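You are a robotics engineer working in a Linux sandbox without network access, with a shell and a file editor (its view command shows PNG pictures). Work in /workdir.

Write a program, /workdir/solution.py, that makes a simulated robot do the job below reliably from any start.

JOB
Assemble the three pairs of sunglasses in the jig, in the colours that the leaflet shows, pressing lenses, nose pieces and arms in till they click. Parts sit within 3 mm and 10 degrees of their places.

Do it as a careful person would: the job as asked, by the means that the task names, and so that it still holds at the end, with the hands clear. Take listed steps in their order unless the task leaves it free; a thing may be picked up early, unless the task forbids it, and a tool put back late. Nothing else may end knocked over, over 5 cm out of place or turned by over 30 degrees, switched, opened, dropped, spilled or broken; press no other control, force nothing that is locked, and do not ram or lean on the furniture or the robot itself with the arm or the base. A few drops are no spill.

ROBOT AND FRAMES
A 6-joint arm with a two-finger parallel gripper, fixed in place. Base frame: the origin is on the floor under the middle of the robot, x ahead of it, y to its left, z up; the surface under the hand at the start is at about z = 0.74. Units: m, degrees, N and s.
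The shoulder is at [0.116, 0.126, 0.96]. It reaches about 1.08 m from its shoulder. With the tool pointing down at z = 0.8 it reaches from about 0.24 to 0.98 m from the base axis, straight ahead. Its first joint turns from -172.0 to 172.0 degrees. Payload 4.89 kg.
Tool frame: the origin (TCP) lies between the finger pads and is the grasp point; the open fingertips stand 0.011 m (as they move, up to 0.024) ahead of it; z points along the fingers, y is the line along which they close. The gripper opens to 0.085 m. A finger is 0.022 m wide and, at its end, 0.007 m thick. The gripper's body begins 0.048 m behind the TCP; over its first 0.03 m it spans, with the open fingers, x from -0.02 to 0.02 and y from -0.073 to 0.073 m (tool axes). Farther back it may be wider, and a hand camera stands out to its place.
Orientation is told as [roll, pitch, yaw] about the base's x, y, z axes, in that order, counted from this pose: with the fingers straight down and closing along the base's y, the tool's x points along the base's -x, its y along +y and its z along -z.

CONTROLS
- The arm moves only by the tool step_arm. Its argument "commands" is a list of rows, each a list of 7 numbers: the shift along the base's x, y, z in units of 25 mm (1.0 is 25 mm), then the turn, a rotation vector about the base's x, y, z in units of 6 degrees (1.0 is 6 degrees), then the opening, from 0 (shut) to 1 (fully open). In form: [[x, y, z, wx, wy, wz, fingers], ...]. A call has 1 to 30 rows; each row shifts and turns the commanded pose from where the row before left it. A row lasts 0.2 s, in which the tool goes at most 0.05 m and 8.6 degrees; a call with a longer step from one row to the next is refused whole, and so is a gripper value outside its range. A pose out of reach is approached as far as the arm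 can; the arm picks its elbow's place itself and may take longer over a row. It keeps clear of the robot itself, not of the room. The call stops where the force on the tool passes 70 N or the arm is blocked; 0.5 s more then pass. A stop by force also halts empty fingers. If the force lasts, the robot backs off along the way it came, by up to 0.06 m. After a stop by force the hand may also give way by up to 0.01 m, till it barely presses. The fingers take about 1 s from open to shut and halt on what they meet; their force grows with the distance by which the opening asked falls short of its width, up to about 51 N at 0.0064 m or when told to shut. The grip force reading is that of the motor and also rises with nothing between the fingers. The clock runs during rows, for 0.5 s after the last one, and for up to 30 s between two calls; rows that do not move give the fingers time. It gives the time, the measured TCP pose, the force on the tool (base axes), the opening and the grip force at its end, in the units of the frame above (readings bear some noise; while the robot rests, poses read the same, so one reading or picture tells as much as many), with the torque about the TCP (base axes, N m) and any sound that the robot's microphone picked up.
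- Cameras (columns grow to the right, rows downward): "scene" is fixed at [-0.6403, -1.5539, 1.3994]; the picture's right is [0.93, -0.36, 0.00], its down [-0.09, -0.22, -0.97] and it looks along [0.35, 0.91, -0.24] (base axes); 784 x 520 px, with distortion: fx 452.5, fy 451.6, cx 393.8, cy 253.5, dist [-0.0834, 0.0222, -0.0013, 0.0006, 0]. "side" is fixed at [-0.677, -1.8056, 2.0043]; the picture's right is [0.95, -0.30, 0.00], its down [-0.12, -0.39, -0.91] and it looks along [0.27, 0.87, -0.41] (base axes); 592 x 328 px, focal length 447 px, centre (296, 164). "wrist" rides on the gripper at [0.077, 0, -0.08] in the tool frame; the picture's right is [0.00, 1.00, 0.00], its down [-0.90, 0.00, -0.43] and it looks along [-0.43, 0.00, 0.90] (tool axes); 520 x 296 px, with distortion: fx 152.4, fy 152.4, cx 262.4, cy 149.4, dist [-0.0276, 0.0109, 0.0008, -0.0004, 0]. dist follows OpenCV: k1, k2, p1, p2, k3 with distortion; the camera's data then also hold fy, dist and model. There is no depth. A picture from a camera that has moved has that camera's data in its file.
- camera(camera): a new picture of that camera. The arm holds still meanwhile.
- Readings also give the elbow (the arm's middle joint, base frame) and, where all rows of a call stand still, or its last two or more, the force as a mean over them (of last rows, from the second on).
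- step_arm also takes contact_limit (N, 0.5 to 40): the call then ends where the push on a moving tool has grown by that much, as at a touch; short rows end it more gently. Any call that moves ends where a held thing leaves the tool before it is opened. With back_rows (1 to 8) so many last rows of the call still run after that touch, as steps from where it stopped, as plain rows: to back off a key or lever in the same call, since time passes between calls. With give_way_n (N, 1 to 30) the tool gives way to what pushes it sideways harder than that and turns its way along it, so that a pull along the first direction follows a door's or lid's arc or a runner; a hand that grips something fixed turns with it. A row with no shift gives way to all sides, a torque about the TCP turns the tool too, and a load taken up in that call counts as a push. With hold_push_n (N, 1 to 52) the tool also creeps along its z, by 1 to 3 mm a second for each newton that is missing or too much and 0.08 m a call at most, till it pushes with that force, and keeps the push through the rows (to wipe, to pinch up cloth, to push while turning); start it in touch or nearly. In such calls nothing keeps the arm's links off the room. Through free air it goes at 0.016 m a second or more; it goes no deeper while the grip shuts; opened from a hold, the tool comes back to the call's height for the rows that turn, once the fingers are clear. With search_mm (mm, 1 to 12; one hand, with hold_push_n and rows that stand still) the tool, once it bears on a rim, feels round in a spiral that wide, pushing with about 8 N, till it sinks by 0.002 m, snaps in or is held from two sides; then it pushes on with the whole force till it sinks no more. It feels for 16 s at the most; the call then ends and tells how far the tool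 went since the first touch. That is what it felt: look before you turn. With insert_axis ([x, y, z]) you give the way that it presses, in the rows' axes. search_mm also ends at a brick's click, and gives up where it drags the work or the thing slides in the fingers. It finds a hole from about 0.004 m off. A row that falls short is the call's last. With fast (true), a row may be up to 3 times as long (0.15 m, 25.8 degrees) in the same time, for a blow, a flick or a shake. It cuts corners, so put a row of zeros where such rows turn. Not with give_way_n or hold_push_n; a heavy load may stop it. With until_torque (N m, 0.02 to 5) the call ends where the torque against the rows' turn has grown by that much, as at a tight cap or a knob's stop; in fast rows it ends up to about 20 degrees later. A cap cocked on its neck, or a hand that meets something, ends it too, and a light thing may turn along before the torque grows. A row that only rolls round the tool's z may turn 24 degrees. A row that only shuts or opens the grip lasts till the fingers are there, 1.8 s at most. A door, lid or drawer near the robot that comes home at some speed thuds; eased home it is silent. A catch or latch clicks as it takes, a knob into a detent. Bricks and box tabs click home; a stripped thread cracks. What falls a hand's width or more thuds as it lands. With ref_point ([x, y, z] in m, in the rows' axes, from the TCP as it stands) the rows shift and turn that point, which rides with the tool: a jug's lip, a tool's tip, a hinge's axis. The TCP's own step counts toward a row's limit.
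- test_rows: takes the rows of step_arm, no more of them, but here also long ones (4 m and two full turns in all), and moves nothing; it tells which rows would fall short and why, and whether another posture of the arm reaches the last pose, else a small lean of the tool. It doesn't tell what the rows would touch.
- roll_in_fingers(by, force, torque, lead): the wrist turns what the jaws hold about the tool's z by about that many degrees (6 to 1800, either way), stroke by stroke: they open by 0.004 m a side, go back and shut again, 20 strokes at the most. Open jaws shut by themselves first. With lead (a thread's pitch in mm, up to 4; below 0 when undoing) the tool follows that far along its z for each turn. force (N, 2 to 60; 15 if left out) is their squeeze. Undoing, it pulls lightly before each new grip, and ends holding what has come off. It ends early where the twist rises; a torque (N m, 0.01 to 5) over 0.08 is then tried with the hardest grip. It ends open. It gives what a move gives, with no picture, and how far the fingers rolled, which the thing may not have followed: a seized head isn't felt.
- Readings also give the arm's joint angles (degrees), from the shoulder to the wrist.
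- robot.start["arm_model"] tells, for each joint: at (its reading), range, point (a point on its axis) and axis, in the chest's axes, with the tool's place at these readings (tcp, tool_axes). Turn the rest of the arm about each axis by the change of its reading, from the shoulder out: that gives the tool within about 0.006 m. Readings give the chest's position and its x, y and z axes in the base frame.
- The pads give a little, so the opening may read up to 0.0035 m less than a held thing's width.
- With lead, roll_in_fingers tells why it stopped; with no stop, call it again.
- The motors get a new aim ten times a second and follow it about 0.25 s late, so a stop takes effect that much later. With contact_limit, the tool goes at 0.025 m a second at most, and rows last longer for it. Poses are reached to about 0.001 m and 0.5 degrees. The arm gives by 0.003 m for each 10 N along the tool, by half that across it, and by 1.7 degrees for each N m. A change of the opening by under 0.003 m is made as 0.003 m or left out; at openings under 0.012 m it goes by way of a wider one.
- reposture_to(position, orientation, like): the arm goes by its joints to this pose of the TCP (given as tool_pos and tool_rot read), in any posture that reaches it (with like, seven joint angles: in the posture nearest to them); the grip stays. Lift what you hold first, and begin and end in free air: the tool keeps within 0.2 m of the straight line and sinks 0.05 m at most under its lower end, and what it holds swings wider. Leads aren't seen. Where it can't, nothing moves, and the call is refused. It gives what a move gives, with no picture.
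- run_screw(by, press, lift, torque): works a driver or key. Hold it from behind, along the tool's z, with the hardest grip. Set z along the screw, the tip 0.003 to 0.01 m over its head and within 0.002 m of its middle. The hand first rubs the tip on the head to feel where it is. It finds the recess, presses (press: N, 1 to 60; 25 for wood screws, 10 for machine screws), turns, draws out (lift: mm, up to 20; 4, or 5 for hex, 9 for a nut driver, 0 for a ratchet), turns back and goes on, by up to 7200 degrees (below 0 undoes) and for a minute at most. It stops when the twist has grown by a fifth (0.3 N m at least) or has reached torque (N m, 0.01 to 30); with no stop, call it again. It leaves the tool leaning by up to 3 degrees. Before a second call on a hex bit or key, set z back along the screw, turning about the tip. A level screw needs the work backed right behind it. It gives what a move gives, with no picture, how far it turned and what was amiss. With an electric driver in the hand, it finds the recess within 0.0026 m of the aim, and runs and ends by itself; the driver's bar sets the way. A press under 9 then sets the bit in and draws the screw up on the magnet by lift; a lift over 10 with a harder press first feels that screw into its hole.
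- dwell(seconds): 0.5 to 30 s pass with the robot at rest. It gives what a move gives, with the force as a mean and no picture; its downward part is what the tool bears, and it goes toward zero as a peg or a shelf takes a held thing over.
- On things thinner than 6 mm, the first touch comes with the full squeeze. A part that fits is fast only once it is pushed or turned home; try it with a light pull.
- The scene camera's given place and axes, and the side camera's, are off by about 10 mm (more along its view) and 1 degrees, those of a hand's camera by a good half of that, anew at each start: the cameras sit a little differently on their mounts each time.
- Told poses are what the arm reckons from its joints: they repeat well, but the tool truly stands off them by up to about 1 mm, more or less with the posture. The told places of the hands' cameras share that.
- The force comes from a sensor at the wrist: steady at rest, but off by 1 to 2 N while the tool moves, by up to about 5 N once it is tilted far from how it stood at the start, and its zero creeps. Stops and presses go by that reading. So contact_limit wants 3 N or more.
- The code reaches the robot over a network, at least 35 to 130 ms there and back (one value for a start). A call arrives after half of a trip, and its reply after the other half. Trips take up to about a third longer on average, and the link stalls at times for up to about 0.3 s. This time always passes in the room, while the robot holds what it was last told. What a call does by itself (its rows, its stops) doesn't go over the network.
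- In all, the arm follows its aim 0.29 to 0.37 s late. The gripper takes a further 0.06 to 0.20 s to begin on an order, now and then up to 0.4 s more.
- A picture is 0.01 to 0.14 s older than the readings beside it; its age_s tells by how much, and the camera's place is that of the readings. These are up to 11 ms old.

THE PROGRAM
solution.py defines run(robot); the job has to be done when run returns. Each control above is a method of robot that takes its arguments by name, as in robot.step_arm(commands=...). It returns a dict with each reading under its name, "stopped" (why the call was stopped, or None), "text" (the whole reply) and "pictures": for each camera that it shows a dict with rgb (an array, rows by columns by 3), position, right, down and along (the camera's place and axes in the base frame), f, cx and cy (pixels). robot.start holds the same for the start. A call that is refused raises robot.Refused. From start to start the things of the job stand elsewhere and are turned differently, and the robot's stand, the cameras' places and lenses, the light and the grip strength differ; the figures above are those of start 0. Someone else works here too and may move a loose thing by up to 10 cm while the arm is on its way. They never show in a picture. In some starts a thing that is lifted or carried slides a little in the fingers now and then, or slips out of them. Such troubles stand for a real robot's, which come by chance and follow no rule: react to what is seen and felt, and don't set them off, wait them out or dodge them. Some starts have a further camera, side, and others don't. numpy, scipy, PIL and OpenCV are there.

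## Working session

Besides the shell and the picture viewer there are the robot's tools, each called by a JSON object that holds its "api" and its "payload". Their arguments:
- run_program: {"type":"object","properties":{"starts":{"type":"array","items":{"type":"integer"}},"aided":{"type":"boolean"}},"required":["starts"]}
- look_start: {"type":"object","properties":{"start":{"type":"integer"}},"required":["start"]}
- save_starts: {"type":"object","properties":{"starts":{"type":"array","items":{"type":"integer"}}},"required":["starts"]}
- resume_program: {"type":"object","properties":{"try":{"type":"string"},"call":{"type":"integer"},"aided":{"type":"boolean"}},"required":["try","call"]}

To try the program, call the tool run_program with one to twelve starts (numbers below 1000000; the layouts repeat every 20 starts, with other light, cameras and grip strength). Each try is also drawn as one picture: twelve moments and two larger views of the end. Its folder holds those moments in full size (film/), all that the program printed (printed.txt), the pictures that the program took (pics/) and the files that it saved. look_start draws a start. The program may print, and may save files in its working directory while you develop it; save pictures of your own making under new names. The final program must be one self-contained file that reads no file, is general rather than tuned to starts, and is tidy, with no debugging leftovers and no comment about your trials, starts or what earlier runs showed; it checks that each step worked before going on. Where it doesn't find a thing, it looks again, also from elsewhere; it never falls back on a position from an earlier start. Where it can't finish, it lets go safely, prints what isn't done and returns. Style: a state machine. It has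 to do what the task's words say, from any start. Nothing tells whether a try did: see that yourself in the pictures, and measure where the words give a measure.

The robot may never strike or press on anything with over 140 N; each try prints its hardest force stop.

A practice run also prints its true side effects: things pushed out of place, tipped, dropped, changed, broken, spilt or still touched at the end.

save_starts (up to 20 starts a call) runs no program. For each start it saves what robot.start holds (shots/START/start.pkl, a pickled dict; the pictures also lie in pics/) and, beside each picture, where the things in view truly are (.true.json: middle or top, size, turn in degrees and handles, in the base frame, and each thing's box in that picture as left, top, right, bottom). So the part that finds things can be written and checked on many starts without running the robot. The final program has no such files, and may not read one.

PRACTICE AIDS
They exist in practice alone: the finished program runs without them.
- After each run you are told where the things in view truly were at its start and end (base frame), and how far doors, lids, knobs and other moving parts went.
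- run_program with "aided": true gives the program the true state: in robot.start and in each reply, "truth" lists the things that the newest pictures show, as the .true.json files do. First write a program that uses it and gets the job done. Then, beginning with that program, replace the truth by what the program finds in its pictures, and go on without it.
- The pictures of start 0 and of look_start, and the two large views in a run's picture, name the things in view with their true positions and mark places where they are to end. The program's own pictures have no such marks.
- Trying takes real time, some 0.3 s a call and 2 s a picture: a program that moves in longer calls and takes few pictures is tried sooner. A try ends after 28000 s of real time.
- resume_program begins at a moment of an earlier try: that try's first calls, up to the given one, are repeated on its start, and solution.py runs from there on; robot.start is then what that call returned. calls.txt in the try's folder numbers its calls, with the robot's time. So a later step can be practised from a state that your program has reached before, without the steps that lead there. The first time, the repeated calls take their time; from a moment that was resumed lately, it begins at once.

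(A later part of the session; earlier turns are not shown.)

```bash
cd /workdir && cat src/25_fixtures.py src/27_leaflet.py src/40_kinds.py | cut -c1-120
```

```text
# ---------------------------------------------------------------- the jig and the camera's mount

UNCALIBRATED = (20, 20, 20, 2, 2, 20)


def sight_jig(view, table):
    x, y, _ = place_of(view.tool)
    found = [seen for z in (-28, -14, 0, 14, 28) for seen in search(
        PLATE, view, shift(x + 80, y, table + z), (280, 280), 4.0, range(-90, 90, 3))]
    plates = [fit(PLATE, guess, [view], UNCALIBRATED).pose for guess in leading(found, 10)]
    return best_fit(LOCATORS, [plate @ turn(z=yaw) for plate in plates for yaw in (0, 180)],
                    [view], UNCALIBRATED, FINE)


def sight_fixture(solid, views, jig):
    """The lens board or the rack; they stand in a row with the jig, to its right."""
    found = search(solid, views[-1], jig @ shift(y=-320), (70, 170), 3.0, range(-9, 10, 3))
    return best_fit(solid, leading(found, 4), views)


def sight_leaflet(views, jig):
    """The leaflet leans back on its stand, somewhere behind the jig."""
    found = [seen for x in range(120, 480, 14) for yaw in range(-32, 33, 4)
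             for seen in search(LEAFLET, views[-1], jig @ shift(x) @ turn(z=yaw) @ ON_STAND,
                                (0, 240), 6.0, [0])]
    return best_fit(LEAFLET, leading(found, 5), views)


def left_edge(view, jig):
    """The y up to which the hand may go: where the table's colour ends, a wall may begin."""
    strips = [apply(jig, [[x, y, 0] for x in range(-150, 50, 5)]) for y in range(200, 900, 10)]
    colours = unit(np.array([colour_at(strip, [view]) for strip in strips]))
    alike = np.linalg.norm(colours - np.median(colours[:20], axis=0), axis=1) < 0.07
    return strips[np.flatnonzero(alike).max(initial=20)][:, 1].min() - 10


def resight_jig(view, jig):
    """Where the jig seems to be, near a pose, for a camera whose place is only roughly known."""
    found = [seen for z in range(-32, 33, 8)
             for seen in search(LOCATORS, view, shift(z=z) @ jig, (60, 60), 2.0, (-2, 0, 2))]
    return best_fit(LOCATORS, leading(found, 4), [view], UNCALIBRATED)


def calibrate(views, jig):
    """Finds the camera's true place on the hand, and the jig's, whose height has been felt."""
    values, found = np.zeros(12), jig
    for scale in (50, 5, 1, 0.8):
        sightings = [resight_jig(view, found) if scale > 1 else Sighting(found, 1.0)
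                     for view in views]
        traces = [Trace(view, LOCATORS.edges_from(view.eye(seen.pose)), seen.pose, 1.5)
                  for view, seen in zip(views, sightings)]

        def misses(numbers):
            return np.concatenate([
                trace.misses(moved(jig, numbers[6:]), moved(trace.view.told, numbers[:6]))
                for trace in traces])

        trust = np.concatenate([trace.strength * seen.quality ** 6
                                for trace, seen in zip(traces, sightings)])
        for _ in range(2):
            values = robust_solve(misses, trust, values, (20, 20, 20, 3, 3, 3) + LEVEL, scale)
        correction, found = moved(np.eye(4), values[:6]), moved(jig, values[6:])
        for view in views:
            view.correct(correction)
    return correction, fit(LOCATORS, found, views, LEVEL, (1.5,))
# ---------------------------------------------------------------- reading the leaflet

# The drawing of the finished job: the jig's outline, and the step from one pair to the next.
DRAWN_OUTLINE = np.array([[41.1, 6.4], [14.8, -54.9], [11.6, -54.5], [-51.9, -5.4],
                          [-25.9, 56.2], [-22.3, 56.5]])
DRAWN_JIG = Solid([(DRAWN_OUTLINE, 0.2)], 2.0, floor=-0.2, crisp_top=True)
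DRAWING_ON_PAGE, DRAWN_STEP = shift(-82, 25), np.array([21.2, -16.4, 0])
DRAWN_LENS = np.linspace([-17.5, 33.0, 0], [-21.0, 25.5, 0], 12)
DRAWN_ARMS = np.vstack([np.linspace([x, y, 0], [x + 12, y, 0], 20)
                        for x, y in ((-8.0, 38.1), (-27.3, -7.5))])
BLANK_PAPER = np.linspace([-1.0, 48.0, 0], [18.0, 48.0, 0], 20)


def named_once_each(colours, palette):
    """Shares out a palette's names among as many colours, whatever the light they are seen in."""
    light = np.exp(np.log(np.add(colours, 1e-3)).mean() - np.log(list(palette.values())).mean())
    (gap, names), (next_gap, _), *_ = sorted(
        (sum(colour_gap(seen / light, palette[name]) for seen, name in zip(colours, order)), order)
        for order in itertools.permutations(palette))
    if next_gap < gap + 0.1:
        raise Setback("the leaflet's colours can't be told apart")
    return names


def read_colours(leaflet, view):
    """The colours of plastic and lenses for each pair, from the near nest to the far one."""
    found = search(DRAWN_JIG, view, leaflet @ DRAWING_ON_PAGE, (50, 50), 1.5, range(-6, 7, 3))
    seen = best_fit(DRAWN_JIG, leading(found, 3), [view], (10, 10, 10, 2, 2, 2), WIDE)
    if seen.quality < 0.5:
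        raise Setback("the leaflet's drawing is not to be seen")
    plastics, tints = [], []
    for nest in range(len(NESTS)):
        paper, arm, lens = (colour_at(apply(seen.pose, points + nest * DRAWN_STEP), [view], 50)
                            for points in (BLANK_PAPER, DRAWN_ARMS, DRAWN_LENS))
        plastics.append(arm / paper)
        tints.append(lens / paper)
    return list(zip(named_once_each(plastics, PLASTICS), named_once_each(tints, TINTS)))
# ---------------------------------------------------------------- the four kinds of part

@dataclass(eq=False)
class Grip:
    tool: np.ndarray        # the tool's pose in the part's axes
    width: float
    opening: float          # on the way in
    cost: float
    direct: bool = True     # otherwise the part has to be set down and gripped anew
    grounded: bool = False  # the fingertips go down onto what the part lies on
    twist: tuple = (0, 0, 0)    # how the jaws turn the part as they shut on it
    lie: float = 0.0        # how far the part is rolled about its y when it is set down

    def resembles(self, tool):
        return apart(self.tool, tool) < 5 and abs(np.diag(inverse(self.tool) @ tool)).min() > 0.99


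def pinch(point, yaw, pitch, width, along=0.0):
    """The tool pose whose fingertips end at a point, so far along their width."""
    return downward(*point, yaw, pitch) @ shift(-along, 0, -fingertip_reach(width))


def sine(angle):
    return np.sin(np.radians(abs(angle)))


def is_level(pose):
    return tilt_of(pose) < 0.8


def is_standing(pose):
    return pose[2, 1] > 0.9


def is_on_edge(pose):
    return abs(pose[2, 0]) > 0.7


def roll_of(pose):
    """The turn about its own y that would bring a part's z uppermost."""
    return np.degrees(np.arctan2(pose[2, 0], pose[2, 2]))


class Kind:
    """How a kind of part is found, gripped and fitted."""

    palette = PLASTICS
    unlit_share = 30            # the percentage of it that is likely to be free of glints
    symmetries = (0,)
    rolls = (0,)                # the ways up in which it can lie, as turns about its y
    can_stand = False           # on its end, by itself
    mistakes = [np.eye(4)]      # changes of its pose that leave its outline much the same
    spread = LEVEL
    least_quality = 0.68
    doubt = 0.08                # what falls short of that by so much is worth a closer look
    squeeze = 20.0              # how far the fingers are told to close beyond its width
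    lift = 28.0
    detent = 0.0                # how far over its seat it rests until it is pressed in
    play = 1.5                  # how much higher still it may seem, having slid in the fingers
    top, straddle = 0.0, 0.0    # the height at which it is pressed, and the opening for that
    most_askew = 6.0            # how far it may be turned in its seat before it is pressed
    twists = ()                 # the turns that help it in under the fingertips
    bulge = 0.0                 # how far its underside stands out beyond its edges
    store_looks = ((210, 0, 15),)       # a look is the camera's distance, a yaw and a pitch
    swings = (0, 80, -40)               # each new look at a thing comes from another side

    def swung(self, looks, attempt):
        return np.add(looks, (0, self.swings[attempt % len(self.swings)], 0))

    def is_plausible(self, colour, shades):
        return any(has_hue(shade, self.palette.get(colour, (1, 1, 1))) for shade in shades)

    def store(self, bench):
        """The middle of the place where parts of this kind are kept."""
        return apply(bench.jig, [0, 200, 0])

    def hideouts(self, bench):
        """The spots at which it may be missed unless they are looked at closely."""
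        return []

    def close_looks(self, pose):
        return (150, 0, -5), (160, -90, -8), (155, -60, 20)

    def rests(self, bench, part):
        """Where a part that is awkward to grip can be set down."""
        return [bench.jig @ shift(x, y) @ turn(z=yaw) @ shift(*-self.solid.middle[:2])
                for x in (-100, 20) for y in (220, 320, 420) for yaw in range(0, 360, 90)]

    def former_rest(self, bench, pose):
        """Where a part that was taken from a pose can be put back."""
        return pose

    def lying(self, rest, roll):
        """The pose of a part that is set down rolled, on the same ground."""
        rolled = self.solid.rolled(roll)
        sunk = self.solid.floor - apply(rolled, self.solid.points)[:, 2].min()
        return shift(z=sunk) @ rest @ rolled

    def edge_grips(self, pose, ys):
        """Grips across the faces of a part that stands on edge, to set it down so that it tips."""
        width, roll = self.solid.face - self.solid.floor, roll_of(pose)
        for (rank, y), yaw, gap, (z, grounded) in itertools.product(
                enumerate(ys), (90, -90), (14, 6), self.edge_depths):
            middle = shift(0, y, self.solid.middle[2]) @ turn(y=roll)
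            yield Grip(middle @ pinch((0, 0, z), yaw, 0, width), width, width + gap,
                       14 + rank + z - gap / 3, direct=False, grounded=grounded,
                       twist=(0, wrapped(roll, 90), 0), lie=-48 * np.sign(roll))

    def guesses(self, bench, view, spot, span):
        """Likely poses of parts that lie on the table or on what stands there."""
        guesses = []
        for roll, height in itertools.product(self.rolls, (PLATE_TOP / 2, POST_TOP)):
            plane, found = shift(*spot[:2], bench.table + height), []
            likely = search(self.solid, view, plane, (span, span), *self.raster, roll)
            for pose in leading(likely, 12):
                middle = apply(pose, self.solid.middle)
                ray = place_of(view.pose) - middle
                rise = (apply(bench.settled(self, pose), self.solid.middle) - middle)[2]
                if -12 < rise < 22:
                    found.append(bench.settled(self, shift(*ray * rise / ray[2]) @ pose))
            guesses += found[:9 // len(self.rolls) + 1]
        return guesses

    def slants(self, bench, views, spot, span, guesses):
        """Fits that are free to tilt."""
        slanted = [fit(self.solid, guess, views, LOOSE) for guess in guesses]
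        for count, reaches in ((3, WIDE), (1, WIDE), (2, FINE), (1, FINE)):
            slanted += [fit(self.solid, pose @ mistake, views, LOOSE, reaches)
                        for pose in leading(slanted, count) for mistake in self.mistakes]
        return slanted

    def credited(self, bench, views, seen):
        """A sighting, with what speaks for or against it besides the edges."""
        return seen

    def sightings(self, bench, views, spot, span, earlier):
        """A tilt shows poorly, so a part lies as guessed unless a slant fits clearly better."""
        guesses = earlier + self.guesses(bench, views[-1], spot, span)
        found = [fit(self.solid, guess, views, self.spread, CLOSE) for guess in guesses]
        for seen in self.slants(bench, views, spot, span, guesses) if len(views) > 1 else ():
            skin = apply(seen.pose, np.vstack([self.solid.points, self.solid.body]))
            gap = np.percentile(skin[:, 2] - bench.ground(self, skin), 2)
            if -5 < gap < 8 and (self.can_stand or not is_standing(seen.pose)):
                found.append(Sighting(seen.pose, seen.quality - 0.08))
        return [self.credited(bench, views, seen) for seen in found]

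    def sight_held(self, view, pose):
        return fit(self.outline, pose, [view], self.in_hand, WIDE, view.fingertips())


class Frame(Kind):
    """Held by the peg on its bridge, and laid between the locators."""

    name, solid, outline, raster = "frame", FRAME, FRAME, (2.0, range(0, 360, 6))
    seats = [np.eye(4)]
    in_hand = (3, 1, 0.1, 0.3, 0.3, 10)

    def guesses(self, bench, view, spot, span):
        return [guess @ turn(z=yaw) for guess in super().guesses(bench, view, spot, span)
                for yaw in (0, 180)]

    def grips(self, pose):
        for pitch, yaw in itertools.product((0, -12, -18, -24), range(0, 360, 15)):
            point = (0, PEG_Y, RIM_TOP + 1.0 + 5 * sine(pitch))
            yield Grip(pinch(point, yaw, pitch, PEG_WIDTH, 6 * bool(pitch)), PEG_WIDTH, 14, -pitch,
                       direct=is_level(pose))


class Lens(Kind):
    """Held by its edges, let into its rim and pressed in with the fingertips."""

    name, solid, outline, raster = "lens", LENS, LENS_FACE, (1.5, range(0, 180, 10))
    seats = [shift(side * RIM_X, 0, LENS_SEAT) for side in SIDES]
    palette, unlit_share, symmetries = TINTS, 15, (0, 180)
    store_looks = (160, -90, -8), (165, -90, 20)
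    in_hand = (3, 0, 0, 0, 0, 0)
    squeeze, detent, top, straddle = 4.0, 1.2, LENS_OVER, 22.0
    most_askew, twists = 10.0, (3, 6, 0, -3, -6, -10, 10)
    bulge, least_quality = LENS_UNDER - LENS_EDGE / 2, 0.6

    # The planes in which it can lean on a post.
    LEANS = [turn(z=way) @ shift(12) @ turn(y=tilt) @ shift(out, 0, LENS_UNDER)
             for way in range(0, 360, 30) for tilt, out in ((34, 3), (24, 16))]

    def store(self, bench):
        return apply(bench.board, [0, 0, POST_TOP])

    def rests(self, bench, part):
        return [post @ shift(z=LENS_UNDER) @ turn(z=90) for post in bench.posts()]

    def guesses(self, bench, view, spot, span):
        guesses = super().guesses(bench, view, spot, span)
        for post in bench.posts():
            if apart(post, shift(*spot)) < span + 20:
                level = search(LENS, view, post @ shift(z=LENS_UNDER), (15, 15), *self.raster)
                leaning = [seen for lean in self.LEANS
                           for seen in search(LENS, view, post @ lean, (10, 8), *self.raster)]
                guesses += leading(level, 1) + leading(leaning, 6)
        return guesses

    def credited(self, bench, views, seen):
        """Its curved face can feign a slight tilt."""
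        return Sighting(seen.pose, seen.quality - 0.06 * (0.8 < tilt_of(seen.pose) < 8))

    def sight_held(self, view, pose):
        """It is taken to be turned as it was picked up, unless another turn fits clearly better."""
        seen = super().sight_held(view, pose)
        turned = fit(LENS_FACE, pose, [view], (3, 1, 0.15, 0.2, 3, 5), WIDE, view.fingertips())
        clearly = np.linalg.norm(turn_between(pose, turned.pose)) > 4
        return turned if clearly and turned.quality > seen.quality + 0.1 else seen

    def overhang(self, pose):
        """The spot of a lens that overhangs its seat most, and the heading of its edge there."""
        edge = apply(pose, LENS.points)[:, :2]
        size = np.linalg.norm(2 * edge / [LENS_LONG, LENS_SHORT], LENS_POWER, axis=1)
        most = np.argmax(np.linalg.norm(edge, axis=1) * (1 - 1 / size))
        x, y, _ = LENS.directions[most]
        return LENS.points[most] * [1, 1, 0] - [2 * y, -2 * x, 0], np.degrees(np.arctan2(-x, y))

    def grips(self, pose):
        """One that lies flat has so low an edge that only the fingertips' corners may hold it."""
        for yaw, side in itertools.product((0, 180, 90, -90), SIDES if tilt_of(pose) < 5 else ()):
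            width = LENS_LONG if yaw % 180 else LENS_SHORT
            yield Grip(pinch((0, 0, -0.5), yaw, 12 * side, width, -10 * side), width, width + 7,
                       12.5 + (width - LENS_SHORT) / 2, direct=False, grounded=True)
        for yaw, askew, pitch, along, (depth, shallow), gap in itertools.product(
                (0, 180, 90, -90), (0, 13, -13), (0, 10, -10, 20, -20, 30, -30), (0, 4, -4, 7, -7),
                ((4.0, 0), (3.0, 1.5), (0.5, 12)), (7, 4.5)):
            width = LENS_LONG if yaw % 180 else LENS_SHORT
            grounded = depth < LENS_UNDER
            direct = is_level(pose) and width == LENS_SHORT and not pitch and not askew
            cost = shallow + 6 * (not direct) + abs(pitch) / 20 + (along / 4.5) ** 2 + (7 - gap) / 2
            if not (grounded and (pitch or tilt_of(pose) > 14)):
                yield Grip(pinch((0, 0, -depth), yaw + askew, pitch, width, along), width,
                           width + gap + abs(askew) / 4, cost + abs(askew), direct, grounded,
                           twist=(0, 0, askew))


class Nose(Kind):
    """Held across its pads and pressed onto the peg."""

    name, solid, outline, raster = "nose piece", NOSE, NOSE, (1.2, range(0, 360, 12))
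    seats = [shift(0, PEG_Y, RIM_TOP)]
    palette = {}
    spread = (20, 20, 0.3, 0.3, 0.3, 20)
    rolls, edge_depths, can_stand = (0, 90), ((-1, False), (2, False)), True
    in_hand = (3, 1, 0.15, 0.2, 0.5, 1)
    detent, top = 2.2, NOSE_HIGH
    least_quality, doubt = 0.42, 0.04

    TURNS = [turn(z=yaw) @ turn(x=nod) @ turn(y=roll) for yaw in range(0, 360, 10)
             for nod, roll in [(95, 0), *itertools.product((-18, 0, 18), range(-60, 91, 30))]]

    def hideouts(self, bench):
        return [apply(part.pose, [side * RIM_X, 0, 0])
                for part in bench.parts if part.fitted and part.kind is FRAMES for side in SIDES]

    def either_way_up(self, poses):
        return [pose @ NOSE.rolled(roll) for pose in poses for roll in (0, 180)]

    def guesses(self, bench, view, spot, span):
        return self.either_way_up(super().guesses(bench, view, spot, span))

    def sightings(self, bench, views, spot, span, earlier):
        """On edge it hardly shows which side is its top, so that is taken to be as before."""
        return [seen for seen in super().sightings(bench, views, spot, span, earlier)
                if all(seen.pose[:2, 2] @ pose[:2, 2] > -0.8 for pose in earlier)]

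    def slants(self, bench, views, spot, span, guesses):
        """On a frame it can lie in any attitude, so all of them are tried."""
        found = search_space(NOSE, views, np.r_[spot[:2], bench.table + 14], min(span + 10, 55),
                             self.TURNS)
        likely = leading([self.credited(bench, views, seen) for seen in found], 20)
        return [fit(NOSE, guess, views, LOOSE, CLOSE)
                for guess in guesses + self.either_way_up(likely)]

    def credited(self, bench, views, seen):
        """Its edges are like those of any small bar, but it is grey and has its own shades."""
        agreement, tinge = np.mean([shading(NOSE, seen.pose, view, bench.grey)
                                    for view in views], axis=0)
        return Sighting(seen.pose, seen.quality + 0.3 * (agreement - 0.8) - 4 * (tinge - 0.015))

    def grips(self, pose):
        """One that isn't right way up is taken by its ends and given a quarter turn at a time.

        One that stands on end has no grips, and so gets raked over.
        """
        if is_standing(pose):
            return
        roll = 90 * round(roll_of(pose) / 90)
        face, (_, y, z) = NOSE.rolled(roll), NOSE.middle
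        bottom = z - (NOSE_WIDTH if roll % 180 else NOSE_HIGH) / 2
        for side, pitch in itertools.product(SIDES, (58, 52)):
            if abs(wrapped(roll + 90 * side)) < abs(roll):
                tool = pinch((-1.5 * side, y, bottom + 1.3), 90 - 90 * side, pitch, NOSE_LONG, -11)
                yield Grip(face @ tool, NOSE_LONG, NOSE_LONG + 10, (58 - pitch) / 3,
                           direct=False, lie=-roll - 90 * side)
        if roll % 180:
            yield from self.edge_grips(pose, (-4, -10, 2))
            return
        for pitch, yaw, gap, along in itertools.product(
                (0, -12, -22), (90, -90), (11, 5), (0, 6, -6)):
            point = (0, -4, max(2.8, 1.0 + (11 - along) * sine(pitch)))
            yield Grip(face @ pinch(point, yaw, pitch, NOSE_WIDTH, along), NOSE_WIDTH,
                       NOSE_WIDTH + gap, 12 + point[2] - pitch - gap / 3 + abs(along) / 2,
                       direct=is_level(pose) and not pitch and not roll, lie=roll)
        for yaw, along in itertools.product((0, 180), (0, 5, -5)):
            yield Grip(face @ pinch((0, y, 2.8), yaw, 0, NOSE_LONG, along), NOSE_LONG,
                       NOSE_LONG + 8, 20 + abs(along) / 2, direct=False, lie=roll)


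class Arm(Kind):
    """Drawn from the rack by its bend and pressed into its socket.

    One that has fallen is laid across two lens posts, taken from there at a slant and racked again.
    """

    name, solid, raster = "arm", ARM, (2.0, range(0, 360, 3))
    seats = [shift(side * SOCKET_X, SOCKET_Y, SOCKET_FLOOR) @ UPRIGHT for side in SIDES]
    rolls, edge_depths = (0, 180), ((-1, True),)
    mistakes = [shift(y=y) for y in (-14, -7, 7, 14)] + [ARM.rolled(-25), ARM.rolled(25)] + [
        end @ turn(y=roll) for end in (np.eye(4), shift(y=ARM_LONG) @ turn(z=180))
        for roll in (0, 90, 180, 270)]
    store_looks, swings = ((210, -70, 0), (210, -110, 0)), (0, 18, -18)
    lift, detent, play, least_quality = 50.0, 2.5, 4.0, 0.6

    def is_plausible(self, colour, shades):
        """It is too thin to show its colour purely."""
        return True

    def store(self, bench):
        return apply(bench.rack, [0, 0, 110])

    def close_looks(self, pose):
        if is_standing(pose):
            return self.store_looks
        return np.add(super().close_looks(pose), (30, 0, 0))

    def rests(self, bench, part):
        if is_on_edge(part.pose):
            return super().rests(bench, part)
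        across = [bench.board @ shift(24, y, POST_TOP + ARM_THICK / 2) @ turn(z=90)
                  @ turn(y=180 * (part.pose[2, 2] < 0)) for y in POST_ROWS]
        there = any(abs(pose - part.pose)[:3, :3].max() < 0.3 and apart(pose, part.pose) < 15
                    for pose in across)
        return bench.slots() if there else across

    def former_rest(self, bench, pose):
        return min(bench.slots(), key=lambda slot: abs(slot - pose).sum())

    def sightings(self, bench, views, spot, span, earlier):
        """A racked one shows poorly, but there is nothing to mistake it for."""
        if spot[2] < bench.table + RACK_TOP + 15:
            return super().sightings(bench, views, spot, span, earlier)
        guesses = [slot @ shift(y=17) @ turn(x, 0, z) @ shift(y=-17)
                   for x in (-3, 0, 3) for z in (-2, 2)
                   for slot in bench.slots() if apart(slot, shift(*spot)) < span + 20]
        fits = [fit(RACKED_ARM, guess, views, (0.3, 0.3, 0, 2, 2, 0.1), CLOSE)
                for guess in filter(is_standing, earlier + guesses)]
        return [Sighting(seen.pose, seen.quality + 0.12) for seen in fits]

    def credited(self, bench, views, seen):
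        """Any long edge looks much like a lying arm, so its hook has to show too."""
        hook = fit(ARM_HOOK, seen.pose, views, STEADY, (1.5,))
        return Sighting(seen.pose, min(seen.quality, hook.quality + 0.1))

    def sight_held(self, view, pose):
        """Its sides tell how it leans one way; seen edge-on, only its shoulder tells the other."""
        eye = view.eye(pose)
        edge_on = abs(eye[0]) > abs(eye[2])
        seen = fit(ARM, pose, [view], (0, 0.5, 0, 1, 0, not edge_on), CLOSE, view.fingertips())
        end = fit(SHOULDERS[int(eye[0] > 0)], seen.pose, [view], (0, 0, 0, 0, 10, 0), WIDE,
                  view.fingertips())
        return Sighting(end.pose if edge_on and end.quality > 0.5 else seen.pose, seen.quality)

    def grips(self, pose):
        if is_standing(pose):
            for yaw, pitch in itertools.product((90, -90), (0, 12, -12, 24, -24)):
                tool = inverse(UPRIGHT) @ pinch((0, -2, 105), yaw, pitch, ARM_THICK) @ shift(z=10)
                yield Grip(tool, ARM_THICK, 17, 3.0 * (yaw < 0) + abs(pitch) / 4)
            return
        if is_on_edge(pose):
            yield from self.edge_grips(pose, (62, 48, 76, 34, 90, 20))
            return
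        face, twist = turn(y=roll_of(pose)), (0, wrapped(roll_of(pose), 90), 0)
        for y, pitch in itertools.product((66, 60), (45, 38, 52)):
            yield Grip(face @ pinch((0, y, -5), 90, pitch, 9), 9, 22, abs(pitch - 45) / 7,
                       direct=False, twist=twist)
        for y, yaw, gap in itertools.product((62, 48, 76, 34, 90, 20), (90, -90), (14, 6)):
            width = np.interp(y, (8.5, 100), (12, 7.2))
            yield Grip(face @ pinch((0, y, -1), yaw, 0, width), width, width + gap,
                       abs(y - 62) / 7 + (14 - gap) / 2, direct=False, grounded=True, twist=twist)


FRAMES, LENSES, NOSES, ARMS = KINDS = Frame(), Lens(), Nose(), Arm()
```

```bash
cd /workdir && export OMP_NUM_THREADS=1 OPENBLAS_NUM_THREADS=1 PYTHONPATH=$PYTHONPATH:dev:. && sed -i '/^AFLOAT = /d' src/20_vision.py && dev/mk.sh && cp solution.py /tmp/solution_clean_v2.py && cp -r src /tmp/src_v4 && tail -5 solution.py
```

```text
2112 solution.py
            print("Not done:", ", ".join(undone) or "the whole job")


def run(robot):
    Assembly(robot).run()
```

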